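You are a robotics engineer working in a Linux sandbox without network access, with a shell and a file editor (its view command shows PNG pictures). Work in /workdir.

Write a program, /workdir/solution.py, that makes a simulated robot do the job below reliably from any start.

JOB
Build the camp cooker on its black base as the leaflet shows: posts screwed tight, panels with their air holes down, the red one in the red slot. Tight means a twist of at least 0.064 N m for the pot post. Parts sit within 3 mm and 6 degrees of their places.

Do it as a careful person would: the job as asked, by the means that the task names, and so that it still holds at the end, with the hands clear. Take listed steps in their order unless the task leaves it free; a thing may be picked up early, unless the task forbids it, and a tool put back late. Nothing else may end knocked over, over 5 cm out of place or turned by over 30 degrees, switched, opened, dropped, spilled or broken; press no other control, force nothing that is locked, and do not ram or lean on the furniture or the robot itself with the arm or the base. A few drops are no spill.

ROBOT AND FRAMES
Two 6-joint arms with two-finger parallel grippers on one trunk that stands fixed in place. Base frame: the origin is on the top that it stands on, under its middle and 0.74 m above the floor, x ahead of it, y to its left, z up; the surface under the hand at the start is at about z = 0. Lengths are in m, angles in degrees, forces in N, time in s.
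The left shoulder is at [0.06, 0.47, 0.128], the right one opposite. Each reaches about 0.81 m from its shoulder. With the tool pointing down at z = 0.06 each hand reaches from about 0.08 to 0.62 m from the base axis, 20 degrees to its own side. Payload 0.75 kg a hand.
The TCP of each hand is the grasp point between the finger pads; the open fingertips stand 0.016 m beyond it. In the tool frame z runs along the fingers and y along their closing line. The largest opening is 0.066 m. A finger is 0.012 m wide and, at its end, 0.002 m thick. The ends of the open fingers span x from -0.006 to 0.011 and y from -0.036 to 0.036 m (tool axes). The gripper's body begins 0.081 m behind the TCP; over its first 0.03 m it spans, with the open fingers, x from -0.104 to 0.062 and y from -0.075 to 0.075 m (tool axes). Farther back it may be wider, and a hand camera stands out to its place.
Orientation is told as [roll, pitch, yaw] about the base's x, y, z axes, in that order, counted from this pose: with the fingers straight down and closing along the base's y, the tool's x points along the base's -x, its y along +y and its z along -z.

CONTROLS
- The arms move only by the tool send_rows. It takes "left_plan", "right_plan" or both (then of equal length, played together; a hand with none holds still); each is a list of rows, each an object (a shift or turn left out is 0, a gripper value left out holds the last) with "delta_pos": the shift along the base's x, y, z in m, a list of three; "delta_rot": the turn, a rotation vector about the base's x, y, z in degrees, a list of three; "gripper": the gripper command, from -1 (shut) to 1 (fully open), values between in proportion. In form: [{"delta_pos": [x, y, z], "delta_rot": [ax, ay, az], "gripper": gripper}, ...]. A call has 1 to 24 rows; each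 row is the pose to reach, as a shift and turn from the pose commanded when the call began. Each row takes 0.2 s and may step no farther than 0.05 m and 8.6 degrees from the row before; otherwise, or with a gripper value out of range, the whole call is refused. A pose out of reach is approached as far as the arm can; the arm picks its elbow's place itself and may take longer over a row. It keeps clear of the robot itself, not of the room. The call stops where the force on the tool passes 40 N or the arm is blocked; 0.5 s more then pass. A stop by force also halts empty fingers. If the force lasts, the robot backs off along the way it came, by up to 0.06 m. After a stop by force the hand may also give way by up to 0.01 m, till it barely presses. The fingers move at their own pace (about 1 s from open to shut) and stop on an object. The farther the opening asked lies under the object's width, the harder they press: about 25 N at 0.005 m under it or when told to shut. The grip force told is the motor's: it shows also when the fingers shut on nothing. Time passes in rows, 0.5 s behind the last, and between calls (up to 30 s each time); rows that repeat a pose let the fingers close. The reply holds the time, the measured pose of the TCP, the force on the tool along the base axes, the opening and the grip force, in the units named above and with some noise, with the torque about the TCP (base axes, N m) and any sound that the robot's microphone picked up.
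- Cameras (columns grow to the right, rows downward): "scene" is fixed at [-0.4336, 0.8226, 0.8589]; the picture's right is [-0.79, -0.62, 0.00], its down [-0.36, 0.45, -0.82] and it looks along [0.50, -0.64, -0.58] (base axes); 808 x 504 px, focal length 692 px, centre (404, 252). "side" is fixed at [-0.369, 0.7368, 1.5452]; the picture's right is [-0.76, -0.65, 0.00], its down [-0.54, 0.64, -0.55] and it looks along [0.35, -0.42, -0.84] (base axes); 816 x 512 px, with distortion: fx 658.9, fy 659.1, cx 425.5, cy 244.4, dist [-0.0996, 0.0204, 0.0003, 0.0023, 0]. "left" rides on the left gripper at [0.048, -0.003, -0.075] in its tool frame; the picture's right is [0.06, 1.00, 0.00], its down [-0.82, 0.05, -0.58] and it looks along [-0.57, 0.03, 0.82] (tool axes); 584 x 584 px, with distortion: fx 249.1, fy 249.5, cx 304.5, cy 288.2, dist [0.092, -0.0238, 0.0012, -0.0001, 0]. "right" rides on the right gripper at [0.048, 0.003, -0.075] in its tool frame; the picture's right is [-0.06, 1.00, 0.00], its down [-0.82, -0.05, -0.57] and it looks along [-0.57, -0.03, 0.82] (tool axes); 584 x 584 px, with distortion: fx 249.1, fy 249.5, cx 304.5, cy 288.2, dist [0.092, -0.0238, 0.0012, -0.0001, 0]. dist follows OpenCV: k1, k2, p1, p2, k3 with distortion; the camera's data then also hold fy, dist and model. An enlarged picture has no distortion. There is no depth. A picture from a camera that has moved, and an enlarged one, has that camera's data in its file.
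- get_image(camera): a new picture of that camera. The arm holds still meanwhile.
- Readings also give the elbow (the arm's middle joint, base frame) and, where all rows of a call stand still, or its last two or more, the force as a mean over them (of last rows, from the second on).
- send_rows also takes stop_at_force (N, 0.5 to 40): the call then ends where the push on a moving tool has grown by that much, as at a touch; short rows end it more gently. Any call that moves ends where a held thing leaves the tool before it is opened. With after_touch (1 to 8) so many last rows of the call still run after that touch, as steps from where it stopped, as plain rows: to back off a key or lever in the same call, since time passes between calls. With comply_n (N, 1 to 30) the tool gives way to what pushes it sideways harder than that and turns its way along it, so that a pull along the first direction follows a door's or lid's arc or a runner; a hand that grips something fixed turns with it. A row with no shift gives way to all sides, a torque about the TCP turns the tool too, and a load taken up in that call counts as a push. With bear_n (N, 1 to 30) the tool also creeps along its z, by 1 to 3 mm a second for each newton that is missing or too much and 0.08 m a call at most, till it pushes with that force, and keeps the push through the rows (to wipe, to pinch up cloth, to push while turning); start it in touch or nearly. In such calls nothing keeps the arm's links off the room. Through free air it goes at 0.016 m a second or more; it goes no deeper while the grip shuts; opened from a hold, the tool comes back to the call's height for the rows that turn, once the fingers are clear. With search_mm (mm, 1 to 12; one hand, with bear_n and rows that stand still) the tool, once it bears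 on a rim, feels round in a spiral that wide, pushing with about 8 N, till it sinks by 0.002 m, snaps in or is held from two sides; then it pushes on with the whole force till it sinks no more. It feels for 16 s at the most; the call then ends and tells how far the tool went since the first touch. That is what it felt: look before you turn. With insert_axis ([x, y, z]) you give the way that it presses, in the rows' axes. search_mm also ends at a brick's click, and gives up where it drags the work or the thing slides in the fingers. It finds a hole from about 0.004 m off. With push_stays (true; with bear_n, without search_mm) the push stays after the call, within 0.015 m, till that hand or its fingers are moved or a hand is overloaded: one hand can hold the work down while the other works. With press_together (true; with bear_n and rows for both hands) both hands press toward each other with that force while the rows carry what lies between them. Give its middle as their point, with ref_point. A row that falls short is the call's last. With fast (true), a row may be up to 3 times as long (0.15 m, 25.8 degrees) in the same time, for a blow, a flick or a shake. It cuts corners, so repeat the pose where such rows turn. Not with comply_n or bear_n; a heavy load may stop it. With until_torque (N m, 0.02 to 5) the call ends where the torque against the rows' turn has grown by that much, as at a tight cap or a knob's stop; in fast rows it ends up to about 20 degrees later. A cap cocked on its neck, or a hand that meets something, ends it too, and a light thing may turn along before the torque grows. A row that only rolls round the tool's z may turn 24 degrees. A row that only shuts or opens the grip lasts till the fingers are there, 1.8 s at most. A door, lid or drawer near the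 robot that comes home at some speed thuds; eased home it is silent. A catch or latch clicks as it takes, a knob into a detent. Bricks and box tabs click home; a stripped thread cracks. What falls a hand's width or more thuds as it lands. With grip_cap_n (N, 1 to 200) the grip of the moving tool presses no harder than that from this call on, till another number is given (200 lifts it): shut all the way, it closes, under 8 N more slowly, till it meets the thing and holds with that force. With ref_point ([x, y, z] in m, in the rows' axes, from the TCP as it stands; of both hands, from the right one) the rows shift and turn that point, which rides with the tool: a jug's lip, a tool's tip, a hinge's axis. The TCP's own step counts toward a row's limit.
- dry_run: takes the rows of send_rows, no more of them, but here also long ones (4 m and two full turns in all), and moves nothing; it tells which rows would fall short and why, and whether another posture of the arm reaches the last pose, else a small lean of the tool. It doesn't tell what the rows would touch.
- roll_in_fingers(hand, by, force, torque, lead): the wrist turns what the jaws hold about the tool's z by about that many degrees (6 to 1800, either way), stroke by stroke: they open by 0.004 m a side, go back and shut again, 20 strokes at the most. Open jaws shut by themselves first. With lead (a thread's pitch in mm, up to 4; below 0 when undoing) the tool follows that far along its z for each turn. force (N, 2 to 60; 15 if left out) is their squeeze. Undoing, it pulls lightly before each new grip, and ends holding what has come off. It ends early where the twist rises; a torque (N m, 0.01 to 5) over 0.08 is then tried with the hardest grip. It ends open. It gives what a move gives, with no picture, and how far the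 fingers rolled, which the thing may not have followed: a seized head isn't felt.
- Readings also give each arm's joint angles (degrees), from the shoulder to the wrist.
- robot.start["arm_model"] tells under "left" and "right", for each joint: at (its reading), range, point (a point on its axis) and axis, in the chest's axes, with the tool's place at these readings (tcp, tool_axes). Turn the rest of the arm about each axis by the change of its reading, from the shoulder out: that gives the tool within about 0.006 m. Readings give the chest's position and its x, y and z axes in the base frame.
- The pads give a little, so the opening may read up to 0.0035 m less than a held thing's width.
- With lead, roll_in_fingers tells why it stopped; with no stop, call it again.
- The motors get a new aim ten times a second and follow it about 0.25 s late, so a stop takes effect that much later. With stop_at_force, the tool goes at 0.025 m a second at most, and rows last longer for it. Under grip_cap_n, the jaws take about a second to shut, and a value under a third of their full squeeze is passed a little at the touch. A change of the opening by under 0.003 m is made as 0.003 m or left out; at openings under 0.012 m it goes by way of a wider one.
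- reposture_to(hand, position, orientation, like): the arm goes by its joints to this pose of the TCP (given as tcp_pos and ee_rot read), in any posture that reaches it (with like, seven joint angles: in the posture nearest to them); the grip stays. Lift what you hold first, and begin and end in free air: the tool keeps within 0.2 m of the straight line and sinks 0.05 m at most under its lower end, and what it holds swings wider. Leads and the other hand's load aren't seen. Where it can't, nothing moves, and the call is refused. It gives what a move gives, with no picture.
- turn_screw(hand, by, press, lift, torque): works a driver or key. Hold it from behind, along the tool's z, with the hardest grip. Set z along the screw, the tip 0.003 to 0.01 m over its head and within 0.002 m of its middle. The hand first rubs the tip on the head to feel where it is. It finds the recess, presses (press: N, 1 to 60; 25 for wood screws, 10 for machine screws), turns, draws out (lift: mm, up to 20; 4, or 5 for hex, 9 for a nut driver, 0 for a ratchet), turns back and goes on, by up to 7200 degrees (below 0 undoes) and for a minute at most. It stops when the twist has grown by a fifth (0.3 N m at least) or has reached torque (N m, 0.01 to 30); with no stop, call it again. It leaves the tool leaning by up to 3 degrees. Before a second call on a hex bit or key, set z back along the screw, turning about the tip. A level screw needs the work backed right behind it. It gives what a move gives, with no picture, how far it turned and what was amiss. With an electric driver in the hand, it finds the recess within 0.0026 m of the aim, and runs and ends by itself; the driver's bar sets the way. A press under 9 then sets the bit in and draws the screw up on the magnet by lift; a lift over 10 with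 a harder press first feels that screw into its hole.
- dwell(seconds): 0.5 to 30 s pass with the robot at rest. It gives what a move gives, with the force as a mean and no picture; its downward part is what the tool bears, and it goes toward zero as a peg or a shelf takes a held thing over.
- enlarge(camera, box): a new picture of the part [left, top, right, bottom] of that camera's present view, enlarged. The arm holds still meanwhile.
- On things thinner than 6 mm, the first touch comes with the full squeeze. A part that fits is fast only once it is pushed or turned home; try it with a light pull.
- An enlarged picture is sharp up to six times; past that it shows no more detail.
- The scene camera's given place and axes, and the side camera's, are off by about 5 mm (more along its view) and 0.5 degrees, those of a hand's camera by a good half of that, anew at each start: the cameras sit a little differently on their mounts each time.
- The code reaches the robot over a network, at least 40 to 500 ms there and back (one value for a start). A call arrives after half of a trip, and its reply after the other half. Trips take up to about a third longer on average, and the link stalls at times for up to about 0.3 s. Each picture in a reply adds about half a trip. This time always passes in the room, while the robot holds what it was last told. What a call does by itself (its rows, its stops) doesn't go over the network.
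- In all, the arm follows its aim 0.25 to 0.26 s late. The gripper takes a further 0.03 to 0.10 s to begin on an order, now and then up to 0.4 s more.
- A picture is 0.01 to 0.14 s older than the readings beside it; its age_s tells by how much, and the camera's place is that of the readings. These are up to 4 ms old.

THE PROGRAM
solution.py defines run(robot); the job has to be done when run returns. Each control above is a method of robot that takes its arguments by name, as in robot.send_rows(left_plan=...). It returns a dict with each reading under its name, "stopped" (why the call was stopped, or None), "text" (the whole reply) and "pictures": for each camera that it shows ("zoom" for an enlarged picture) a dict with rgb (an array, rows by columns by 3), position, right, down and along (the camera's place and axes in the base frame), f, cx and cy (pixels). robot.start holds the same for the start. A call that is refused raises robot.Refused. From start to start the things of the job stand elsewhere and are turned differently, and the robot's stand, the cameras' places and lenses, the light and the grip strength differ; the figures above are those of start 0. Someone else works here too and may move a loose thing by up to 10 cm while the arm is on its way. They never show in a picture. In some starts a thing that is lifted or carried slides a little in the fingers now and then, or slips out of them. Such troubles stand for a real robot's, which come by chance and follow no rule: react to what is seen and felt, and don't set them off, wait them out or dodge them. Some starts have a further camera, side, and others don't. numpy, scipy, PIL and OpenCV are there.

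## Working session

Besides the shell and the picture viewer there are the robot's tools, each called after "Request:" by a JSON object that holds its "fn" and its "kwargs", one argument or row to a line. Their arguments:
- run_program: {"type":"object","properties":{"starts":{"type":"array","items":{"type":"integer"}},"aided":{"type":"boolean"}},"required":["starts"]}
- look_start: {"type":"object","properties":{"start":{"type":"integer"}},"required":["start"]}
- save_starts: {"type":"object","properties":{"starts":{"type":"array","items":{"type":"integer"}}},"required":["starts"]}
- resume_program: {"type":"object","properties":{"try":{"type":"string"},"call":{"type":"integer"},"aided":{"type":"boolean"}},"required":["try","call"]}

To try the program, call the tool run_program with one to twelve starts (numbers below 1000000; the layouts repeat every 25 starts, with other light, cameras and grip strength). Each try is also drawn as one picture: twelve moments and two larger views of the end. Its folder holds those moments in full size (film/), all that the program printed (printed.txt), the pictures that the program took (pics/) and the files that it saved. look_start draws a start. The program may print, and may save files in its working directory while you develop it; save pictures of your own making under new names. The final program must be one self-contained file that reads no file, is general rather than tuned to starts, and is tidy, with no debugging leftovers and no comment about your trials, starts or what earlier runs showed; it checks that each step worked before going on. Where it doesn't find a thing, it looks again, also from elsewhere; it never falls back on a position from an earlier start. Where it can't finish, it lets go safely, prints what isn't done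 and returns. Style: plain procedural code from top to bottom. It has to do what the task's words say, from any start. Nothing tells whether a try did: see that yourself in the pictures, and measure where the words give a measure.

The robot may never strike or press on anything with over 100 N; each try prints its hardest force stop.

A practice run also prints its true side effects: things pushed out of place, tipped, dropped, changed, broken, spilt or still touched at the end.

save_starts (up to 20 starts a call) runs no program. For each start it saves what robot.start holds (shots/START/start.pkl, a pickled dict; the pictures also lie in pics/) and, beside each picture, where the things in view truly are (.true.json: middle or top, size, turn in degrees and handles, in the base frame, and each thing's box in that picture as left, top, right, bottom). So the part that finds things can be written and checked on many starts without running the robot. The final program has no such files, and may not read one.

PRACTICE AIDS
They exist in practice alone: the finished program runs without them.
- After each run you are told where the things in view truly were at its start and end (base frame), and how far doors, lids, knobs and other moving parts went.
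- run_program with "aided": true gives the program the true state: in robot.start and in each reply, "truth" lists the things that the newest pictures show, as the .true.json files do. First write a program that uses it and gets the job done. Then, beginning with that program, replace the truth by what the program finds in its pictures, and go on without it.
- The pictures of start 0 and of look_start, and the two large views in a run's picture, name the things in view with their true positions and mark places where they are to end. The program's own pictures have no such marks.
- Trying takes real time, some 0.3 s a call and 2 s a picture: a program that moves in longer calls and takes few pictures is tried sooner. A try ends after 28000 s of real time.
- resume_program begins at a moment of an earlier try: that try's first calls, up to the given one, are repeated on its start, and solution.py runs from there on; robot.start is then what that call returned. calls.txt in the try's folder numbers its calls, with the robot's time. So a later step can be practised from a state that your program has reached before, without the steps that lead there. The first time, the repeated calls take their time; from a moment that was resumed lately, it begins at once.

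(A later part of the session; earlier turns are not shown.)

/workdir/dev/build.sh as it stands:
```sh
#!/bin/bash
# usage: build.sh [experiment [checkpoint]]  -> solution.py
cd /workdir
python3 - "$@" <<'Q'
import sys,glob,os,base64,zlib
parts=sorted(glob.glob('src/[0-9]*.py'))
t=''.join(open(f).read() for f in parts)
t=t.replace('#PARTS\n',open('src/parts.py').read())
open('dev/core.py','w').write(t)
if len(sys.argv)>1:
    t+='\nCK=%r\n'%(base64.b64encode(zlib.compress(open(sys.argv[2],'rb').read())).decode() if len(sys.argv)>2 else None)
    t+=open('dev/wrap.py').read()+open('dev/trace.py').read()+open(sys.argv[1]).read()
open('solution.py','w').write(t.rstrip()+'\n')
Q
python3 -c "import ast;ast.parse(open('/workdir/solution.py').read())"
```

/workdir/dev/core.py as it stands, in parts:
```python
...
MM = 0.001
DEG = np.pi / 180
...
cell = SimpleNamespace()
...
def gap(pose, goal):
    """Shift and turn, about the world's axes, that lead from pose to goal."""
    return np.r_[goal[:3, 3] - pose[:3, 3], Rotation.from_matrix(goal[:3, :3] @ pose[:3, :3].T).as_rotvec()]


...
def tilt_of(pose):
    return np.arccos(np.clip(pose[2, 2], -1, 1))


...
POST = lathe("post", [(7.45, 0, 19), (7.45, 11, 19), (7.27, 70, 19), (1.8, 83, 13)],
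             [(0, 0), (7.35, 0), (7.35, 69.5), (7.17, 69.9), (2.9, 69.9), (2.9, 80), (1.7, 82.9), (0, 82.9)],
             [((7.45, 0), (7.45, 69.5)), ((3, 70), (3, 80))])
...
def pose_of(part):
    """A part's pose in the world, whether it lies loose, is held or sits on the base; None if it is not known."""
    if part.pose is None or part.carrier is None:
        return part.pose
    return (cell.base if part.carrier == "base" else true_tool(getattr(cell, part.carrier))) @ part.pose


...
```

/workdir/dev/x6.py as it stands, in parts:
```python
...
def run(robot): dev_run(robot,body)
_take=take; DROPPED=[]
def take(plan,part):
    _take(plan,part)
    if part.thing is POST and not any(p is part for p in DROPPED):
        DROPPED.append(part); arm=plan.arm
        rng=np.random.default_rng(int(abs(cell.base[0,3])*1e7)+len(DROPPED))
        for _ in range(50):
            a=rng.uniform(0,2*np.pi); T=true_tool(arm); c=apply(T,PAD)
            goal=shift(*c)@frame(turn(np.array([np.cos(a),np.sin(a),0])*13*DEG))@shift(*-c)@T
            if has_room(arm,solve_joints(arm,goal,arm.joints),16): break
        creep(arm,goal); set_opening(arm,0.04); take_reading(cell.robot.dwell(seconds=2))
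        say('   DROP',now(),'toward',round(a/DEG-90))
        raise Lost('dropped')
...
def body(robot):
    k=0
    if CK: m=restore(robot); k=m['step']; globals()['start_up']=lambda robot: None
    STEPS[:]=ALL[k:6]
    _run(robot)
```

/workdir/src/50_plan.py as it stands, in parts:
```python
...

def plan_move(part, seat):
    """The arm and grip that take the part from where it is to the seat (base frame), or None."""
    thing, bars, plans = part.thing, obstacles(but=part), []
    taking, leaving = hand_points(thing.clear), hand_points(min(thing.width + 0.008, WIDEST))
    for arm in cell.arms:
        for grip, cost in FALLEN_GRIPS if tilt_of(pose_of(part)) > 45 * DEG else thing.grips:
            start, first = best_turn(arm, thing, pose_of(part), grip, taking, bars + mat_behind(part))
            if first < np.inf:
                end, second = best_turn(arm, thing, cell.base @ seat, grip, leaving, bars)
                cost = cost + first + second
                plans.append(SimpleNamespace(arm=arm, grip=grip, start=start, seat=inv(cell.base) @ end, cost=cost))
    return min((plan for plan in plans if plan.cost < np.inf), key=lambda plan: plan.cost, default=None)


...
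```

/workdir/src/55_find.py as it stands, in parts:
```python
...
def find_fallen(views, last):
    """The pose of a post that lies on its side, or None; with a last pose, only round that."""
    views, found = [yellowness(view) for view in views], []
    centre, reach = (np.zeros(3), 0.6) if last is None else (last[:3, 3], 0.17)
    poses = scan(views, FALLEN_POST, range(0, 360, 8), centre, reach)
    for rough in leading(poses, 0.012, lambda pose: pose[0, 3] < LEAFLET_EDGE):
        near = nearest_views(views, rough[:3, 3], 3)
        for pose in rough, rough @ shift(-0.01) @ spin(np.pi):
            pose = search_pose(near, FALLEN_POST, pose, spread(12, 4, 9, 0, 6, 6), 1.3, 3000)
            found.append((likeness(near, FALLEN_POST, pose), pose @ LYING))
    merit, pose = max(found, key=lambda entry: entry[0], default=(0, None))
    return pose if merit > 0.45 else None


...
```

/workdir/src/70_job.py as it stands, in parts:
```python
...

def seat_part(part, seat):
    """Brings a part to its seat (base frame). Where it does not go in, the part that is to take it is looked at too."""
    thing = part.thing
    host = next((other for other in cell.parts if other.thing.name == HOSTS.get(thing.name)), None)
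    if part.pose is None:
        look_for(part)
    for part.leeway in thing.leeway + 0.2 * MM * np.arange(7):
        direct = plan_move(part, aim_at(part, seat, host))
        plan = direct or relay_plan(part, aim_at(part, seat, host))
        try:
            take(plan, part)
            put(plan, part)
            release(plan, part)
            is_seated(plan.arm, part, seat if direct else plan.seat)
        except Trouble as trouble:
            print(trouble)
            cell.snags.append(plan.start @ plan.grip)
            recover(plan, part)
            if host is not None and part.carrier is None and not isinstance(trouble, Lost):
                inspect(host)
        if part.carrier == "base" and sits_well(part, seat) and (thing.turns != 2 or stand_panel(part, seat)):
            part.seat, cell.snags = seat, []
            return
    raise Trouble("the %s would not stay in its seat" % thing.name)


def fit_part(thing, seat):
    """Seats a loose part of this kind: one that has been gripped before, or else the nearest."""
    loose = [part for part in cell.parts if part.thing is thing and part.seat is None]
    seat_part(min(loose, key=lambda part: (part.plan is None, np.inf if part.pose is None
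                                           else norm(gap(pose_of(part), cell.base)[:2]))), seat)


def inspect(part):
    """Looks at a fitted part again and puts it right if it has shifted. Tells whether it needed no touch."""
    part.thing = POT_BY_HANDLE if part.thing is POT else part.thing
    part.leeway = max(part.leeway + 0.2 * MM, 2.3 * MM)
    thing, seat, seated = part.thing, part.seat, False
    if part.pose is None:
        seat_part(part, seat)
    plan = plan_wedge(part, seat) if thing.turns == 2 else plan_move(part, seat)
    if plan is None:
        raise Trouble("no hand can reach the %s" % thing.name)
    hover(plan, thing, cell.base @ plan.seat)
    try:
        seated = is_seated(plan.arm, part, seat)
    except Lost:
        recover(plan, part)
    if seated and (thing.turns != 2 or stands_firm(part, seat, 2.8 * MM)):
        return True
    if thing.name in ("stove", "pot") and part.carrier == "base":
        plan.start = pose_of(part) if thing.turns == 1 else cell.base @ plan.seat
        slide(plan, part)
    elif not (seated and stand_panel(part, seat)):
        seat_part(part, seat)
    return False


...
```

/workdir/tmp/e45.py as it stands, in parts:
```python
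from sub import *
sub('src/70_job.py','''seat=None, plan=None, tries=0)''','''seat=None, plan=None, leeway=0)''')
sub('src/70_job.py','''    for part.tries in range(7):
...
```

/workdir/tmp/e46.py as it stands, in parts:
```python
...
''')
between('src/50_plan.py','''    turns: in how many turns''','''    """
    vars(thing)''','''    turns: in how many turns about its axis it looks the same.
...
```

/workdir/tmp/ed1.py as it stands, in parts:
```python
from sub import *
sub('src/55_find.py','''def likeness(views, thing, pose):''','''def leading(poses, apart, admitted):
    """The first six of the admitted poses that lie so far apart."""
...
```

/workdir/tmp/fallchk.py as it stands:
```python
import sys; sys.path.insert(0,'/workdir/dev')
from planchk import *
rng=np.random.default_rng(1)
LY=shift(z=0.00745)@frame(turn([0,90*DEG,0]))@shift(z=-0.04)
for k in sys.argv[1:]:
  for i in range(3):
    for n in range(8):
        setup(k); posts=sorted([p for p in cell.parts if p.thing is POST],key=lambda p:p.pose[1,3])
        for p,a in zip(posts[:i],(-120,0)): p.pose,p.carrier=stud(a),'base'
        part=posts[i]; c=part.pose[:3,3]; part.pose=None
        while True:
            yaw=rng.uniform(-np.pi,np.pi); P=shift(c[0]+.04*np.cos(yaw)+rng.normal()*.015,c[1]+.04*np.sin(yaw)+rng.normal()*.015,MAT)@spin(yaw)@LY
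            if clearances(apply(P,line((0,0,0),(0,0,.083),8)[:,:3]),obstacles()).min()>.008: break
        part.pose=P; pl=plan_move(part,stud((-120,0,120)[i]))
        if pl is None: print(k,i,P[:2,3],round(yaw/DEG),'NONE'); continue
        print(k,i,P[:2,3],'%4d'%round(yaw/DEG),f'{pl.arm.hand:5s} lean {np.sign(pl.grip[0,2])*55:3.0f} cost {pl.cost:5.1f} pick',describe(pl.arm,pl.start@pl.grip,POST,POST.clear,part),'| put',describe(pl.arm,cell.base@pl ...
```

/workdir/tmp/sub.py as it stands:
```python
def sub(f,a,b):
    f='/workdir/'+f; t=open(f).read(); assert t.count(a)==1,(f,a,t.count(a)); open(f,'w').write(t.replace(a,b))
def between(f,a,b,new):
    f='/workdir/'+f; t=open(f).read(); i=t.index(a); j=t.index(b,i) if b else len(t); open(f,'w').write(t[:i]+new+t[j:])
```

View /workdir/start0/pics/000_side.png

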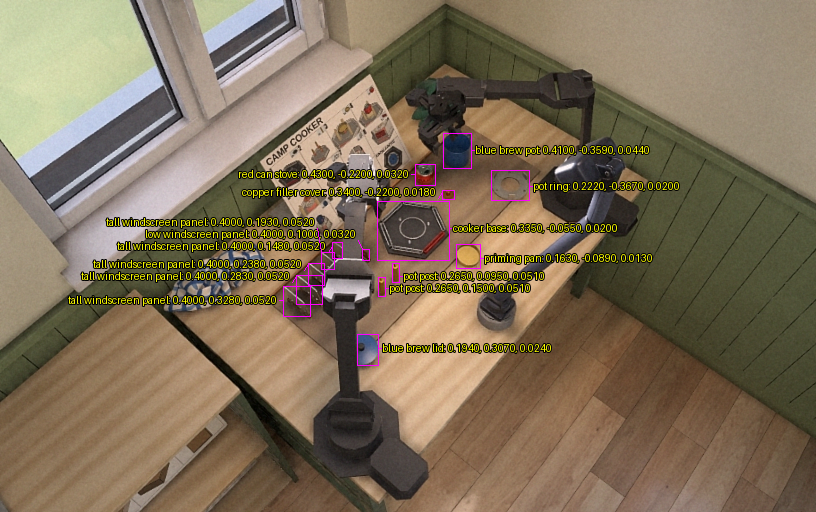

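```bash
cd /workdir/tmp && cat > ed2.py <<'EOF'
from sub import *
sub('src/55_find.py','merit > 0.45','merit > 0.4')
sub('src/50_plan.py','''FALLEN_GRIPS if tilt_of(pose_of(part)) > 45 * DEG else thing.grips''','''FALLEN_GRIPS if has_fallen(part) else thing.grips''')
sub('src/50_plan.py','''def plan_move(part, seat):''','''def has_fallen(part):
    return part.thing is POST and part.pose is not None and tilt_of(pose_of(part)) > 45 * DEG


def plan_move(part, seat):''')
sub('src/70_job.py','''def seat_part(part, seat):
''','''def next_part(thing):
    """The loose part of this kind to seat next: one gripped before, or else the nearest; one that has fallen last."""
    loose = [part for part in cell.parts if part.thing is thing and part.seat is None]
    return min(loose, key=lambda part: (has_fallen(part), part.plan is None, np.inf if part.pose is None
                                        else norm(gap(pose_of(part), cell.base)[:2])))


def seat_part(part, seat):
''')
sub('src/70_job.py','''    for part.leeway in thing.leeway + 0.2 * MM * np.arange(7):
        direct''','''    for part.leeway in thing.leeway + 0.2 * MM * np.arange(7):
        if has_fallen(part) and not has_fallen(next_part(thing)):
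            return fit_part(thing, seat)
        direct''')
between('src/70_job.py','def fit_part(thing, seat):','def inspect(part)','''def fit_part(thing, seat):
    seat_part(next_part(thing), seat)


''')
EOF
python3 ed2.py && cd .. && dev/build.sh dev/x6.py && sed -n '/^def next_part/,/^def inspect/p' src/70_job.py && python3 tmp/fallchk.py 0 | cut -c1-200 | head -30
```

```text
def next_part(thing):
    """The loose part of this kind to seat next: one gripped before, or else the nearest; one that has fallen last."""
    loose = [part for part in cell.parts if part.thing is thing and part.seat is None]
    return min(loose, key=lambda part: (has_fallen(part), part.plan is None, np.inf if part.pose is None
                                        else norm(gap(pose_of(part), cell.base)[:2])))


def seat_part(part, seat):
    """Brings a part to its seat (base frame). Where it does not go in, the part that is to take it is looked at too."""
    thing = part.thing
    host = next((other for other in cell.parts if other.thing.name == HOSTS.get(thing.name)), None)
    if part.pose is None:
        look_for(part)
    for part.leeway in thing.leeway + 0.2 * MM * np.arange(7):
        if has_fallen(part) and not has_fallen(next_part(thing)):
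            return fit_part(thing, seat)
        direct = plan_move(part, aim_at(part, seat, host))
        plan = direct or relay_plan(part, aim_at(part, seat, host))
        try:
            take(plan, part)
            put(plan, part)
            release(plan, part)
            is_seated(plan.arm, part, seat if direct else plan.seat)
        except Trouble as trouble:
            print(trouble)
            cell.snags.append(plan.start @ plan.grip)
            recover(plan, part)
            if host is not None and part.carrier is None and not isinstance(trouble, Lost):
                inspect(host)
        if part.carrier == "base" and sits_well(part, seat) and (thing.turns != 2 or stand_panel(part, seat)):
            part.seat, cell.snags = seat, []
            return
    raise Trouble("the %s would not stay in its seat" % thing.name)


def fit_part(thing, seat):
    seat_part(next_part(thing), seat)


def inspect(part):
0 0 [0.28 0.1 ]    4 left  lean  55 cost  13.0 pick head    11 tilt  29 elb  59 roll   55 room [ 5.44 11.04 17.02] | put head   -30 tilt  65 elb  86 roll  112 room [25.36 26.24 26.67]
0 0 [0.28 0.1 ]  162 left  lean  55 cost   0.8 pick head   162 tilt  35 elb 127 roll  -74 room [21.27 25.77 29.58] | put head   -60 tilt  55 elb  94 roll   72 room [37.12 37.12 37.12]
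0 0 [0.27 0.1 ]  118 left  lean -55 cost  33.5 pick head   -70 tilt  31 elb 136 roll   48 room [0.91 1.43 5.41] | put head   165 tilt  62 elb  71 roll  -76 room [13.25 37.46 43.52]
0 0 [0.27 0.1 ] -170 right lean -55 cost   0.8 pick head    10 tilt  35 elb  62 roll   90 room [24.93 46.79 54.47] | put head   120 tilt  55 elb  58 roll  -49 room [23.55 30.42 34.08]
0 0 [0.27 0.09]  -17 left  lean -55 cost  25.3 pick head   163 tilt  35 elb  54 roll -147 room [0.68 2.36 3.83] | put head   165 tilt  55 elb  69 roll  -83 room [14.55 32.53 36.54]
0 0 [0.26 0.1 ] -107 right lean -55 cost   8.8 pick head    73 tilt  35 elb  98 roll  -10 room [ 4.62  6.19 15.1 ] | put head   120 tilt  55 elb  59 roll  -49 room [15.55 26.08 26.08]
0 0 [0.24 0.09]  166 left  lean  55 cost   0.7 pick head   166 tilt  35 elb 123 roll  -68 room [21.18 57.16 57.66] | put head   -60 tilt  55 elb  94 roll   72 room [37.12 37.12 37.12]
0 0 [0.25 0.09] -138 right lean -55 cost   6.3 pick head    42 tilt  28 elb  89 roll   57 room [ 5.63 31.96 34.49] | put head  -120 tilt  62 elb 139 roll    8 room [22.43 23.96 40.93]
0 1 [0.27 0.16]   41 left  lean  55 cost  32.2 pick head    41 tilt  35 elb 108 roll   51 room [-1.13  2.07  2.26] | put head   -45 tilt  55 elb  94 roll   89 room [20.09 29.12 29.12]
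0 1 [0.24 0.15]   10 left  lean  55 cost  25.4 pick head    10 tilt  25 elb  98 roll   44 room [0.27 5.79 6.93] | put head   -75 tilt  65 elb  99 roll -132 room [16.03 17.18 17.58]
0 1 [0.25 0.14]   51 left  lean -55 cost  85.6 pick head  -137 tilt  31 elb 129 roll -133 room [-6.07 -1.57  4.97] | put head    90 tilt  62 elb  90 roll   69 room [17.12 21.22 28.55]
0 1 [0.25 0.15]  -86 left  lean  55 cost   1.1 pick head   -86 tilt  35 elb  64 roll  -18 room [ 2.72 10.4  11.14] | put head   -45 tilt  55 elb  93 roll   85 room [20.09 34.59 37.12]
0 1 [0.27 0.14]    4 left  lean  55 cost  23.4 pick head     4 tilt  25 elb  86 roll   40 room [0.4  3.03 7.9 ] | put head   -90 tilt  65 elb  91 roll -115 room [18.11 25.36 26.24]
0 1 [0.28 0.14] -111 right lean -55 cost   2.0 pick head    69 tilt  35 elb  86 roll    4 room [17.83 18.08 18.13] | put head   150 tilt  55 elb  67 roll  -67 room [12.55 12.55 23.55]
0 1 [0.25 0.16] -151 left  lean  55 cost   0.7 pick head  -151 tilt  35 elb 109 roll  -48 room [17.77 69.18 72.95] | put head   -45 tilt  55 elb  93 roll   85 room [20.09 34.59 37.12]
0 1 [0.25 0.15]  136 left  lean -55 cost   1.3 pick head   -44 tilt  35 elb 148 roll   95 room [12.07 25.1  27.95] | put head    90 tilt  55 elb  86 roll   86 room [15.55 15.88 34.08]
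0 2 [0.27 0.19] -177 left  lean  55 cost   0.5 pick head  -177 tilt  35 elb 133 roll  -58 room [34.94 52.93 63.56] | put head   -60 tilt  55 elb 113 roll  153 room [39.3 39.3 39.3]
0 2 [0.27 0.2 ]  121 left  lean -55 cost   4.4 pick head   -59 tilt  28 elb 151 roll  -33 room [11.97 18.15 48.57] | put head   150 tilt  62 elb 108 roll  -57 room [36.21 40.93 40.93]
0 2 [0.28 0.18]   50 left  lean  55 cost  20.6 pick head    50 tilt  35 elb 116 roll   51 room [-0.83 -0.1   4.99] | put head   -60 tilt  55 elb 113 roll  146 room [42.15 46.3  46.3 ]
0 2 [0.28 0.2 ] -126 left  lean  55 cost   0.3 pick head  -126 tilt  35 elb  99 roll  -40 room [17.9  24.41 25.65] | put head   -60 tilt  55 elb 113 roll  153 room [39.3 39.3 39.3]
0 2 [0.28 0.21]  -28 left  lean  55 cost  27.4 pick head   -28 tilt  35 elb  78 roll   13 room [-1.02  2.35  6.66] | put head   -60 tilt  55 elb 114 roll  158 room [31.3  33.81 33.81]
0 2 [0.26 0.18]   62 left  lean  55 cost   9.8 pick head    62 tilt  25 elb 127 roll   69 room [2.48 5.23 5.64] | put head   -60 tilt  65 elb 119 roll   -7 room [39.77 39.77 39.77]
0 2 [0.24 0.19]   97 left  lean -55 cost   4.7 pick head   -83 tilt  35 elb 152 roll -107 room [ 7.05 11.62 51.66] | put head  -165 tilt  55 elb  65 roll  -70 room [22.55 34.23 38.49]
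0 2 [0.28 0.2 ] -157 left  lean  55 cost   0.4 pick head  -157 tilt  35 elb 120 roll  -51 room [49.44 53.1  72.55] | put head   -60 tilt  55 elb 113 roll  153 room [39.3 39.3 39.3]
```

```bash
cd /workdir && python3 - <<'EOF'
t=open('dev/x6.py').read()
t=t.replace("_take=take; DROPPED=[]","_take=take; DROPPED=[]; TAKEN=[]; WHICH=[]")
t=t.replace("""    if part.thing is POST and not any(p is part for p in DROPPED):
""","""    if not WHICH: WHICH.append(int(abs(cell.base[0,3])*1e7)%3)
    if not any(p is part for p in TAKEN): TAKEN.append(part)
    if part.thing is POST and not DROPPED and len(TAKEN)>WHICH[0]:
""")
t=t.replace("ALL[k:6]","ALL[k:9]")
open('dev/x7.py','w').write(t)
EOF
dev/build.sh dev/x7.py && tail -28 solution.py; cat tmp/seg.sh
```

```text
    if CK:
        m=restore(robot); k=m['step'] if 'step' in m else min(m['k']+3,len(ALL)-1); STEPS[:]=ALL[k:]; globals()['start_up']=lambda robot: None
    _run(robot)
def run(robot): dev_run(robot,body)
_take=take; DROPPED=[]; TAKEN=[]; WHICH=[]
def take(plan,part):
    _take(plan,part)
    if not WHICH: WHICH.append(int(abs(cell.base[0,3])*1e7)%3)
    if not any(p is part for p in TAKEN): TAKEN.append(part)
    if part.thing is POST and not DROPPED and len(TAKEN)>WHICH[0]:
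        DROPPED.append(part); arm=plan.arm
        rng=np.random.default_rng(int(abs(cell.base[0,3])*1e7)+len(DROPPED))
        for _ in range(50):
            a=rng.uniform(0,2*np.pi); T=true_tool(arm); c=apply(T,PAD)
            goal=shift(*c)@frame(turn(np.array([np.cos(a),np.sin(a),0])*13*DEG))@shift(*-c)@T
            if has_room(arm,solve_joints(arm,goal,arm.joints),16): break
        creep(arm,goal); set_opening(arm,0.04); take_reading(cell.robot.dwell(seconds=2))
        say('   DROP',now(),'toward',round(a/DEG-90))
        raise Lost('dropped')
_lf=look_for
def look_for(part,last=None):
    try: _lf(part,last)
    finally: say('   truth',[t for t in truth('pot post') if t[2]>3])
def body(robot):
    k=0
    if CK: m=restore(robot); k=m['step']; globals()['start_up']=lambda robot: None
    STEPS[:]=ALL[k:9]
    _run(robot)
#!/bin/bash
# seg.sh RUN "step name" lines [skip]
n=$(grep -n "^== $2" runs/$1/trace.txt | head -1 | cut -d: -f1); sed -n "$n,\$p" runs/$1/trace.txt | grep -v "^  File\|^    [a-z^~]" | tail -n +${4:-1} | head -$3 | cut -c1-165
```

Request:
{"fn": "run_program", "kwargs": {
  "starts": [100,101,102,103,104,105,106,107],
  "aided": true
}}

```text
start 100: the program ran to its end; ended at 741 s after 364 calls; force stops 1, the hardest at 42 N; side effects: none; picture: runs/047_start100/film.png
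truly, at the start (base frame, m): priming pan middle [0.163, -0.089, 0.013], turned 28.0 degrees; red can stove middle [0.43, -0.22, 0.032], turned -90.0 degrees; copper filler cover middle [0.34, -0.22, 0.018], turned -90.0 degrees; pot ring middle [0.222, -0.367, 0.02], turned 100.0 degrees; blue brew pot middle [0.41, -0.36, 0.044], turned -90.0 degrees; blue brew lid middle [0.194, 0.307, 0.024], turned -151.0 degrees; low windscreen panel middle [0.4, 0.1, 0.032], turned 0.0 degrees; tall windscreen panel middle [0.4, 0.147, 0.052], turned 0.0 degrees; tall windscreen panel middle [0.4, 0.192, 0.052], turned 0.0 degrees; tall windscreen panel middle [0.4, 0.237, 0.052], turned 0.0 degrees; tall windscreen panel middle [0.4, 0.282, 0.052], turned 0.0 degrees; tall windscreen panel middle [0.4, 0.327, 0.052], turned 0.0 degrees; pot post middle [0.265, 0.095, 0.051], turned -90.0 degrees; pot post middle [0.265, 0.15, 0.051], turned -90.0 degrees; pot post middle [0.265, 0.205, 0.051], turned -90.0 degrees; cooker base middle [0.335, -0.055, 0.02], turned -90.0 degrees
truly, at the end (base frame, m): priming pan middle [0.162, -0.089, 0.013], turned 28.0 degrees; red can stove middle [0.43, -0.22, 0.032], turned -90.0 degrees; copper filler cover middle [0.34, -0.22, 0.018], turned -90.0 degrees; pot ring middle [0.222, -0.367, 0.02], turned 100.0 degrees; blue brew pot middle [0.41, -0.36, 0.044], turned -90.0 degrees; blue brew lid middle [0.194, 0.307, 0.024], turned -151.0 degrees; low windscreen panel middle [0.4, 0.1, 0.032], turned 0.0 degrees; tall windscreen panel middle [0.4, 0.149, 0.051], turned 0.0 degrees; tall windscreen panel middle [0.4, 0.19, 0.052], turned 0.0 degrees; tall windscreen panel middle [0.4, 0.235, 0.052], turned -1.0 degrees; tall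 windscreen panel middle [0.4, 0.284, 0.051], turned 0.0 degrees; tall windscreen panel middle [0.4, 0.329, 0.051], turned 0.0 degrees; pot post middle [0.311, -0.096, 0.061], turned -131.0 degrees; pot post middle [0.381, -0.054, 0.061], turned 69.0 degrees; pot post middle [0.31, -0.015, 0.061], turned -148.0 degrees; green camp t-shirt middle [0.596, -0.485, 0.035], its own corners (two of the hem, then the upper outer ends) [[0.677, -0.49, 0.002], [0.601, -0.508, 0.001], [0.58, -0.386, 0.001], [0.657, -0.558, 0.003]], the middle of its top edge [0.504, -0.433, 0.002], 17% lying open
   DROP c120 t242 toward 195
 RECOVER post c120 t242 Lost('dropped') open 40.3
 look_for post c130 t263 [262.4 205.3 9.9]
   found [286.0 219.2 14.2] tilt 85
   truth [([0.331, 0.216, 0.017], -91.0, 90)]
 RECOVER post c142 t291 Trouble('the fingers did not get round the post') open 35.8
 RECOVER post c157 t327 Lost('the post is not where it was') open 35.8
 look_for post c166 t352 [262.4 223.8 20.7]
   found [215.1 233.3 24.6] tilt 93
   truth [([0.26, 0.23, 0.017], -93.0, 90)]
 RECOVER post c178 t383 Trouble('the fingers did not get round the post') open 35.8

start 101: the program ran to its end; ended at 1610 s after 540 calls; force stops 0; side effects: none; picture: runs/047_start101/film.png
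truly, at the start (base frame, m): priming pan middle [0.143, -0.043, 0.008], turned 12.0 degrees; red can stove middle [0.443, -0.225, 0.032], turned -54.0 degrees; copper filler cover middle [0.34, -0.22, 0.018], turned -90.0 degrees; pot ring middle [0.217, -0.352, 0.02], turned -160.0 degrees; blue brew pot middle [0.41, -0.36, 0.044], turned -90.0 degrees; blue brew lid middle [0.254, 0.338, 0.024], turned -74.0 degrees; low windscreen panel middle [0.4, 0.1, 0.032], turned 0.0 degrees; tall windscreen panel middle [0.4, 0.147, 0.052], turned 0.0 degrees; tall windscreen panel middle [0.4, 0.192, 0.052], turned 0.0 degrees; tall windscreen panel middle [0.4, 0.237, 0.052], turned 0.0 degrees; tall windscreen panel middle [0.4, 0.282, 0.052], turned 0.0 degrees; tall windscreen panel middle [0.4, 0.327, 0.052], turned 0.0 degrees; pot post middle [0.265, 0.095, 0.051], turned -90.0 degrees; pot post middle [0.265, 0.15, 0.051], turned -90.0 degrees; pot post middle [0.265, 0.205, 0.051], turned -90.0 degrees; cooker base middle [0.335, -0.055, 0.02], turned -90.0 degrees
truly, at the end (base frame, m): priming pan middle [0.143, -0.043, 0.008], turned 12.0 degrees; red can stove middle [0.443, -0.225, 0.032], turned -54.0 degrees; copper filler cover middle [0.34, -0.22, 0.018], turned -90.0 degrees; pot ring middle [0.217, -0.352, 0.02], turned -160.0 degrees; blue brew pot middle [0.41, -0.36, 0.044], turned -90.0 degrees; blue brew lid middle [0.291, 0.323, 0.024], turned -71.0 degrees; low windscreen panel middle [0.401, 0.1, 0.032], turned 0.0 degrees; tall windscreen panel middle [0.401, 0.149, 0.051], turned 0.0 degrees; tall windscreen panel middle [0.401, 0.194, 0.051], turned 0.0 degrees; tall windscreen panel middle [0.401, 0.239, 0.051], turned 0.0 degrees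; tall windscreen panel middle [0.401, 0.284, 0.051], turned 0.0 degrees; tall windscreen panel middle [0.401, 0.329, 0.051], turned 0.0 degrees; pot post middle [0.312, -0.097, 0.065], turned -104.0 degrees; pot post middle [0.382, -0.056, 0.065], turned -58.0 degrees; pot post middle [0.269, 0.275, 0.017], turned 76.0 degrees; green camp t-shirt middle [0.596, -0.485, 0.035], its own corners (two of the hem, then the upper outer ends) [[0.677, -0.49, 0.002], [0.601, -0.508, 0.001], [0.58, -0.386, 0.001], [0.657, -0.558, 0.003]], the middle of its top edge [0.504, -0.433, 0.002], 17% lying open
e fingers did not get round the post') open 36.0
 RECOVER post c169 t451 Trouble('the fingers did not get round the post') open 36.0
 RECOVER post c184 t498 Trouble('the fingers did not get round the post') open 36.0
 RECOVER post c198 t546 Trouble('the fingers did not get round the post') open 36.0
 RECOVER post c213 t592 Trouble('the fingers did not get round the post') open 36.0
FAILED post at 120 degrees c220 t610 Trouble('the post would not stay in its seat')
 RECOVER post c231 t644 Trouble('the fingers did not get round the post') open 36.0
 RECOVER post c246 t691 Trouble('the fingers did not get round the post') open 36.0
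 RECOVER post c260 t736 Trouble('the fingers did not get round the post') open 36.0
 RECOVER post c275 t784 Trouble('the fingers did not get round the post') open 36.0
 RECOVER post c289 t829 Trouble('the fingers did not get round the post') open 36.0
 RECOVER post c304 t874 Trouble('the fingers did not get round the post') open 36.0
 RECOVER post c318 t917 Trouble('the fingers did not get round the post') open 36.0
FAILED post at 120 degrees c327 t943 Trouble('the post would not stay in its seat')
 RECOVER post c337 t971 Trouble('the fingers did not get round the post') open 36.0
 RECOVER post c351 t1017 Trouble('the fingers did not get round the post') open 36.0
 RECOVER post c366 t1065 Trouble('the fingers did not get round the post') open 36.0
 RECOVER post c380 t1110 Trouble('the fingers did not get round the post') open 36.0
 RECOVER post c395 t1157 Trouble('the fingers did not get round the post') open 36.0
 RECOVER post c409 t1201 Trouble('the fingers did not get round the post') open 36.0
 RECOVER post c424 t1251 Trouble('the fingers did not get round the post') open 36.0
FAILED post at 120 degrees c431 t1270 Trouble('the post would not stay in its seat')
 RECOVER post c442 t1303 Trouble('the fingers did not get round the post') open 36.0
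 RECOVER post c457 t1352 Trouble('the fingers did not get round the post') open 36.0
 RECOVER post c469 t1388 Trouble('the fingers did not get round the post') open 36.0
 RECOVER post c483 t1434 Trouble('the fingers did not get round the post') open 36.0
 RECOVER post c498 t1484 Trouble('the fingers did not get round the post') open 36.0
 RECOVER post c512 t1529 Trouble('the fingers did not get round the post') open 36.0
 RECOVER post c527 t1579 Trouble('the fingers did not get round the post') open 36.0
FAILED post at 120 degrees c534 t1598 Trouble('the post would not stay in its seat')

start 102: the program ran to its end; ended at 600 s after 285 calls; force stops 0; side effects: none; picture: runs/047_start102/film.png
truly, at the start (base frame, m): priming pan middle [0.164, -0.205, 0.013], turned 167.0 degrees; red can stove middle [0.416, -0.244, 0.032], turned -176.0 degrees; copper filler cover middle [0.346, -0.207, 0.018], turned -73.0 degrees; pot ring middle [0.241, -0.333, 0.02], turned -178.0 degrees; blue brew pot middle [0.41, -0.359, 0.044], turned -90.0 degrees; blue brew lid middle [0.175, 0.337, 0.022], turned 166.0 degrees; low windscreen panel middle [0.4, 0.1, 0.032], turned 0.0 degrees; tall windscreen panel middle [0.4, 0.148, 0.052], turned 0.0 degrees; tall windscreen panel middle [0.4, 0.193, 0.052], turned 0.0 degrees; tall windscreen panel middle [0.4, 0.238, 0.052], turned 0.0 degrees; tall windscreen panel middle [0.4, 0.283, 0.052], turned 0.0 degrees; tall windscreen panel middle [0.4, 0.328, 0.052], turned 0.0 degrees; pot post middle [0.265, 0.095, 0.051], turned -90.0 degrees; pot post middle [0.265, 0.15, 0.051], turned -90.0 degrees; pot post middle [0.265, 0.205, 0.051], turned -90.0 degrees; cooker base middle [0.335,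 -0.055, 0.02], turned -90.0 degrees
truly, at the end (base frame, m): priming pan middle [0.163, -0.205, 0.013], turned 167.0 degrees; red can stove middle [0.416, -0.244, 0.032], turned -176.0 degrees; copper filler cover middle [0.346, -0.207, 0.018], turned -73.0 degrees; pot ring middle [0.241, -0.333, 0.02], turned -178.0 degrees; blue brew pot middle [0.41, -0.36, 0.044], turned -90.0 degrees; blue brew lid middle [0.174, 0.337, 0.022], turned 167.0 degrees; low windscreen panel middle [0.4, 0.1, 0.032], turned 0.0 degrees; tall windscreen panel middle [0.4, 0.149, 0.051], turned 0.0 degrees; tall windscreen panel middle [0.4, 0.194, 0.051], turned 0.0 degrees; tall windscreen panel middle [0.4, 0.239, 0.051], turned 0.0 degrees; tall windscreen panel middle [0.4, 0.284, 0.051], turned 0.0 degrees; tall windscreen panel middle [0.4, 0.329, 0.051], turned 0.0 degrees; pot post middle [0.31, -0.095, 0.061], turned -105.0 degrees; pot post middle [0.381, -0.054, 0.061], turned -70.0 degrees; pot post middle [0.31, -0.014, 0.061], turned -103.0 degrees; green camp t-shirt middle [0.596, -0.485, 0.035], its own corners (two of the hem, then the upper outer ends) [[0.677, -0.489, 0.002], [0.601, -0.508, 0.001], [0.58, -0.386, 0.001], [0.657, -0.558, 0.003]], the middle of its top edge [0.504, -0.432, 0.002], 17% lying open
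   DROP c80 t182 toward 159
 RECOVER post c80 t182 Lost('dropped') open 39.9

start 103: the program ran to its end; ended at 574 s after 286 calls; force stops 0; side effects: none; picture: runs/047_start103/film.png
truly, at the start (base frame, m): priming pan middle [0.272, -0.223, 0.017], turned -90.0 degrees; red can stove middle [0.43, -0.22, 0.032], turned -90.0 degrees; copper filler cover middle [0.345, -0.244, 0.018], turned 39.0 degrees; pot ring middle [0.236, -0.33, 0.02], turned 2.0 degrees; blue brew pot middle [0.41, -0.36, 0.044], turned -90.0 degrees; blue brew lid middle [0.228, 0.334, 0.024], turned -90.0 degrees; low windscreen panel middle [0.4, 0.1, 0.032], turned 0.0 degrees; tall windscreen panel middle [0.4, 0.147, 0.052], turned 0.0 degrees; tall windscreen panel middle [0.4, 0.192, 0.052], turned 0.0 degrees; tall windscreen panel middle [0.4, 0.237, 0.052], turned 0.0 degrees; tall windscreen panel middle [0.4, 0.282, 0.052], turned 0.0 degrees; tall windscreen panel middle [0.4, 0.327, 0.052], turned 0.0 degrees; pot post middle [0.265, 0.095, 0.051], turned -90.0 degrees; pot post middle [0.265, 0.15, 0.051], turned -90.0 degrees; pot post middle [0.265, 0.205, 0.051], turned -90.0 degrees; cooker base middle [0.335, -0.055, 0.02], turned -90.0 degrees
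truly, at the end (base frame, m): priming pan middle [0.272, -0.223, 0.017], turned -90.0 degrees; red can stove middle [0.43, -0.22, 0.032], turned -90.0 degrees; copper filler cover middle [0.345, -0.244, 0.018], turned 39.0 degrees; pot ring middle [0.236, -0.33, 0.02], turned 2.0 degrees; blue brew pot middle [0.41, -0.36, 0.044], turned -90.0 degrees; blue brew lid middle [0.228, 0.334, 0.024], turned -90.0 degrees; low windscreen panel middle [0.4, 0.1, 0.032], turned 0.0 degrees; tall windscreen panel middle [0.4, 0.149, 0.051], turned 0.0 degrees; tall windscreen panel middle [0.4, 0.194, 0.051], turned 0.0 degrees; tall windscreen panel middle [0.4, 0.239, 0.051], turned 0.0 degrees; tall windscreen panel middle [0.4, 0.284, 0.051], turned 0.0 degrees; tall windscreen panel middle [0.4, 0.329, 0.051], turned 0.0 degrees; pot post middle [0.311, -0.097, 0.061], turned -122.0 degrees; pot post middle [0.311, -0.015, 0.061], turned 153.0 degrees; pot post middle [0.381, -0.056, 0.061], turned -122.0 degrees; cooker base middle [0.334, -0.056, 0.02], turned -90.0 degrees
   DROP c100 t201 toward 57
 RECOVER post c100 t201 Lost('dropped') open 40.1
 look_for post c112 t225 [280.3 148.3 8.9]
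   found [265.4 146.7 16.5] tilt 86
   truth [([0.242, 0.188, 0.017], -169.0, 90)]

start 104: the program ran to its end; ended at 497 s after 276 calls; force stops 0; side effects: none; picture: runs/047_start104/film.png
truly, at the start (base frame, m): priming pan middle [0.192, -0.039, 0.017], turned -103.0 degrees; red can stove middle [0.43, -0.17, 0.032], turned -90.0 degrees; copper filler cover middle [0.351, -0.196, 0.018], turned 154.0 degrees; pot ring middle [0.215, -0.344, 0.02], turned 143.0 degrees; blue brew pot middle [0.41, -0.31, 0.044], turned -90.0 degrees; blue brew lid middle [0.227, 0.338, 0.024], turned -76.0 degrees; low windscreen panel middle [0.4, 0.15, 0.032], turned 0.0 degrees; tall windscreen panel middle [0.4, 0.197, 0.052], turned 0.0 degrees; tall windscreen panel middle [0.4, 0.242, 0.052], turned 0.0 degrees; tall windscreen panel middle [0.4, 0.287, 0.052], turned 0.0 degrees; tall windscreen panel middle [0.4, 0.332, 0.052], turned 0.0 degrees; tall windscreen panel middle [0.4, 0.377, 0.052], turned 0.0 degrees; pot post middle [0.265, 0.145, 0.051], turned -90.0 degrees; pot post middle [0.265, 0.2, 0.051], turned -90.0 degrees; pot post middle [0.265, 0.255, 0.051], turned -90.0 degrees; cooker base middle [0.335, -0.005, 0.02], turned -90.0 degrees
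truly, at the end (base frame, m): priming pan middle [0.173, -0.035, 0.015], turned -96.0 degrees; red can stove middle [0.43, -0.17, 0.032], turned -90.0 degrees; copper filler cover middle [0.351, -0.196, 0.018], turned 154.0 degrees; pot ring middle [0.215, -0.344, 0.02], turned 143.0 degrees; blue brew pot middle [0.41, -0.31, 0.044], turned -90.0 degrees; blue brew lid middle [0.227, 0.338, 0.024], turned -76.0 degrees; low windscreen panel middle [0.4, 0.15, 0.032], turned 0.0 degrees; tall windscreen panel middle [0.4, 0.199, 0.051], turned 0.0 degrees; tall windscreen panel middle [0.4, 0.244, 0.051], turned 0.0 degrees; tall windscreen panel middle [0.4, 0.289, 0.051], turned 0.0 degrees; tall windscreen panel middle [0.4, 0.334, 0.051], turned 0.0 degrees; tall windscreen panel middle [0.4, 0.379, 0.051], turned 0.0 degrees; pot post middle [0.274, -0.044, 0.061], turned -120.0 degrees; pot post middle [0.297, 0.034, 0.065], turned -54.0 degrees; pot post middle [0.353, -0.024, 0.065], turned -122.0 degrees; cooker base middle [0.308, -0.011, 0.02], turned -106.0 degrees
   DROP c94 t202 toward 5
 RECOVER post c94 t202 Lost('dropped') open 40.0
 look_for post c104 t223 [247.9 208.3 9.1]
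   found [231.3 202.0 21.0] tilt 86
   truth [([0.233, 0.154, 0.017], -21.0, 90)]
FAILED tightening the post at 0 degrees c254 t475 Refused('row 1 steps farther than a row can; nothing moved')
FAILED letting go c255 t477 Refused('row 1 steps farther than a row can; nothing moved')
FAILED tightening the post at 0 degrees c257 t480 Refused('row 1 steps farther than a row can; nothing moved')
FAILED letting go c258 t482 Refused('row 1 steps farther than a row can; nothing moved')
FAILED tightening the post at 0 degrees c260 t485 Refused('row 1 steps farther than a row can; nothing moved')
FAILED letting go c261 t486 Refused('row 1 steps farther than a row can; nothing moved')
FAILED tightening the post at 0 degrees c263 t489 Refused('row 1 steps farther than a row can; nothing moved')
FAILED letting go c264 t491 Refused('row 1 steps farther than a row can; nothing moved')
FAILED drawing the hand back c266 t493 Refused('row 1 steps farther than a row can; nothing moved')

start 105: the program ran to its end; ended at 795 s after 364 calls; force stops 0; side effects: none; picture: runs/047_start105/film.png
truly, at the start (base frame, m): priming pan middle [0.173, -0.096, 0.015], turned -22.0 degrees; red can stove middle [0.43, -0.17, 0.032], turned -90.0 degrees; copper filler cover middle [0.361, -0.147, 0.018], turned -99.0 degrees; pot ring middle [0.16, -0.241, 0.017], turned -80.0 degrees; blue brew pot middle [0.41, -0.309, 0.044], turned -90.0 degrees; blue brew lid middle [0.251, 0.375, 0.024], turned -100.0 degrees; low windscreen panel middle [0.4, 0.15, 0.032], turned 0.0 degrees; tall windscreen panel middle [0.4, 0.198, 0.052], turned 0.0 degrees; tall windscreen panel middle [0.4, 0.243, 0.052], turned 0.0 degrees; tall windscreen panel middle [0.4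, 0.288, 0.052], turned 0.0 degrees; tall windscreen panel middle [0.4, 0.333, 0.052], turned 0.0 degrees; tall windscreen panel middle [0.4, 0.378, 0.052], turned 0.0 degrees; pot post middle [0.265, 0.145, 0.051], turned -90.0 degrees; pot post middle [0.265, 0.2, 0.051], turned -90.0 degrees; pot post middle [0.265, 0.255, 0.051], turned -90.0 degrees; cooker base middle [0.335, -0.005, 0.02], turned -90.0 degrees
truly, at the end (base frame, m): priming pan middle [0.172, -0.096, 0.014], turned -22.0 degrees; red can stove middle [0.43, -0.17, 0.032], turned -90.0 degrees; copper filler cover middle [0.361, -0.147, 0.018], turned -99.0 degrees; pot ring middle [0.16, -0.241, 0.017], turned -80.0 degrees; blue brew pot middle [0.41, -0.309, 0.044], turned -90.0 degrees; blue brew lid middle [0.251, 0.375, 0.024], turned -100.0 degrees; low windscreen panel middle [0.4, 0.15, 0.032], turned 0.0 degrees; tall windscreen panel middle [0.401, 0.199, 0.051], turned 0.0 degrees; tall windscreen panel middle [0.4, 0.244, 0.051], turned 0.0 degrees; tall windscreen panel middle [0.4, 0.289, 0.051], turned 0.0 degrees; tall windscreen panel middle [0.4, 0.334, 0.051], turned 0.0 degrees; tall windscreen panel middle [0.4, 0.379, 0.051], turned 0.0 degrees; pot post middle [0.313, -0.043, 0.061], turned -87.0 degrees; pot post middle [0.381, 0.0, 0.061], turned -73.0 degrees; pot post middle [0.309, 0.038, 0.061], turned 4.0 degrees; green camp t-shirt middle [0.596, -0.435, 0.035], its own corners (two of the hem, then the upper outer ends) [[0.677, -0.439, 0.002], [0.601, -0.458, 0.001], [0.58, -0.336, 0.001], [0.657, -0.508, 0.003]], the middle of its top edge [0.504, -0.382, 0.002], 17% lying open
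   DROP c123 t255 toward -57
 RECOVER post c123 t255 Lost('dropped') open 40.3
 look_for post c134 t278 [269.2 258.6 9.7]
   found [231.1 265.9 25.4] tilt 91
   truth [([0.251, 0.229, 0.017], 36.0, 90)]
 RECOVER post c148 t317 Trouble('the left hand cannot reach [0.31 0.05 0.11]') open 14.2
 RECOVER post c162 t354 Trouble('the fingers did not get round the post') open 36.0
 RECOVER post c174 t386 Trouble('the fingers did not get round the post') open 36.0

start 106: the program ran to its end; ended at 622 s after 311 calls; force stops 0; side effects: none; picture: runs/047_start106/film.png
truly, at the start (base frame, m): priming pan middle [0.178, -0.029, 0.015], turned -57.0 degrees; red can stove middle [0.409, -0.221, 0.032], turned -108.0 degrees; copper filler cover middle [0.34, -0.22, 0.018], turned -90.0 degrees; pot ring middle [0.229, -0.395, 0.02], turned -68.0 degrees; blue brew pot middle [0.41, -0.359, 0.044], turned -90.0 degrees; blue brew lid middle [0.249, 0.339, 0.024], turned -126.0 degrees; low windscreen panel middle [0.4, 0.1, 0.032], turned 0.0 degrees; tall windscreen panel middle [0.4, 0.148, 0.052], turned 0.0 degrees; tall windscreen panel middle [0.4, 0.193, 0.052], turned 0.0 degrees; tall windscreen panel middle [0.4, 0.238, 0.052], turned 0.0 degrees; tall windscreen panel middle [0.4, 0.283, 0.052], turned 0.0 degrees; tall windscreen panel middle [0.4, 0.328, 0.052], turned 0.0 degrees; pot post middle [0.265, 0.095, 0.051], turned -90.0 degrees; pot post middle [0.265, 0.15, 0.051], turned -90.0 degrees; pot post middle [0.265, 0.205, 0.051], turned -90.0 degrees; cooker base middle [0.335, -0.055, 0.02], turned -90.0 degrees
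truly, at the end (base frame, m): priming pan middle [0.177, -0.029, 0.015], turned -57.0 degrees; red can stove middle [0.409, -0.221, 0.032], turned -108.0 degrees; copper filler cover middle [0.34, -0.22, 0.018], turned -90.0 degrees; pot ring middle [0.229, -0.395, 0.02], turned -68.0 degrees; blue brew pot middle [0.41, -0.359, 0.044], turned -90.0 degrees; blue brew lid middle [0.249, 0.339, 0.024], turned -126.0 degrees; low windscreen panel middle [0.4, 0.1, 0.032], turned 0.0 degrees; tall windscreen panel middle [0.4, 0.149, 0.051], turned 0.0 degrees; tall windscreen panel middle [0.4, 0.194, 0.051], turned 0.0 degrees; tall windscreen panel middle [0.4, 0.239, 0.051], turned 0.0 degrees; tall windscreen panel middle [0.4, 0.276, 0.051], turned 0.0 degrees; tall windscreen panel middle [0.4, 0.329, 0.051], turned 0.0 degrees; pot post middle [0.311, -0.097, 0.061], turned -120.0 degrees; pot post middle [0.311, -0.015, 0.061], turned 115.0 degrees; pot post middle [0.382, -0.056, 0.061], turned 103.0 degrees; cooker base middle [0.335, -0.056, 0.02], turned -90.0 degrees
   DROP c99 t203 toward 72
 RECOVER post c99 t203 Lost('dropped') open 39.9
 look_for post c110 t226 [265.3 153.8 9.4]
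   found [235.9 140.1 21.1] tilt 89
   truth [([0.259, 0.171, 0.017], 145.0, 90)]
 RECOVER post c146 t295 Trouble('the fingers did not get round the post') open 36.0

start 107: the program ran to its end; ended at 612 s after 302 calls; force stops 0; side effects: none; picture: runs/047_start107/film.png
truly, at the start (base frame, m): priming pan middle [0.173, -0.008, 0.015], turned 4.0 degrees; red can stove middle [0.43, -0.22, 0.032], turned -90.0 degrees; copper filler cover middle [0.347, -0.234, 0.018], turned 78.0 degrees; pot ring middle [0.26, -0.35, 0.02], turned -90.0 degrees; blue brew pot middle [0.41, -0.359, 0.044], turned -90.0 degrees; blue brew lid middle [0.181, 0.258, 0.023], turned 63.0 degrees; low windscreen panel middle [0.4, 0.1, 0.032], turned 0.0 degrees; tall windscreen panel middle [0.4, 0.148, 0.052], turned 0.0 degrees; tall windscreen panel middle [0.4, 0.193, 0.052], turned 0.0 degrees; tall windscreen panel middle [0.4, 0.238, 0.052], turned 0.0 degrees; tall windscreen panel middle [0.4, 0.283, 0.052], turned 0.0 degrees; tall windscreen panel middle [0.4, 0.328, 0.052], turned 0.0 degrees; pot post middle [0.265, 0.095, 0.051], turned -90.0 degrees; pot post middle [0.265, 0.15, 0.051], turned -90.0 degrees; pot post middle [0.265, 0.205, 0.051], turned -90.0 degrees; cooker base middle [0.335, -0.055, 0.02], turned -90.0 degrees
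truly, at the end (base frame, m): priming pan middle [0.173, -0.008, 0.015], turned 4.0 degrees; red can stove middle [0.43, -0.22, 0.032], turned -90.0 degrees; copper filler cover middle [0.347, -0.234, 0.018], turned 78.0 degrees; pot ring middle [0.26, -0.35, 0.02], turned -90.0 degrees; blue brew pot middle [0.41, -0.36, 0.044], turned -90.0 degrees; blue brew lid middle [0.179, 0.258, 0.023], turned 63.0 degrees; low windscreen panel middle [0.4, 0.1, 0.032], turned 0.0 degrees; tall windscreen panel middle [0.4, 0.149, 0.051], turned 0.0 degrees; tall windscreen panel middle [0.4, 0.194, 0.051], turned 0.0 degrees; tall windscreen panel middle [0.4, 0.239, 0.051], turned 0.0 degrees; tall windscreen panel middle [0.4, 0.284, 0.051], turned 0.0 degrees; tall windscreen panel middle [0.4, 0.329, 0.051], turned 0.0 degrees; pot post middle [0.312, -0.096, 0.061], turned -79.0 degrees; pot post middle [0.382, -0.055, 0.061], turned -75.0 degrees; pot post middle [0.311, -0.015, 0.061], turned 180.0 degrees; green camp t-shirt middle [0.596, -0.485, 0.035], its own corners (two of the hem, then the upper outer ends) [[0.677, -0.489, 0.002], [0.601, -0.508, 0.001], [0.58, -0.386, 0.001], [0.657, -0.558, 0.003]], the middle of its top edge [0.504, -0.432, 0.002], 17% lying open
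   DROP c79 t180 toward 11
 RECOVER post c79 t180 Lost('dropped') open 39.8
```

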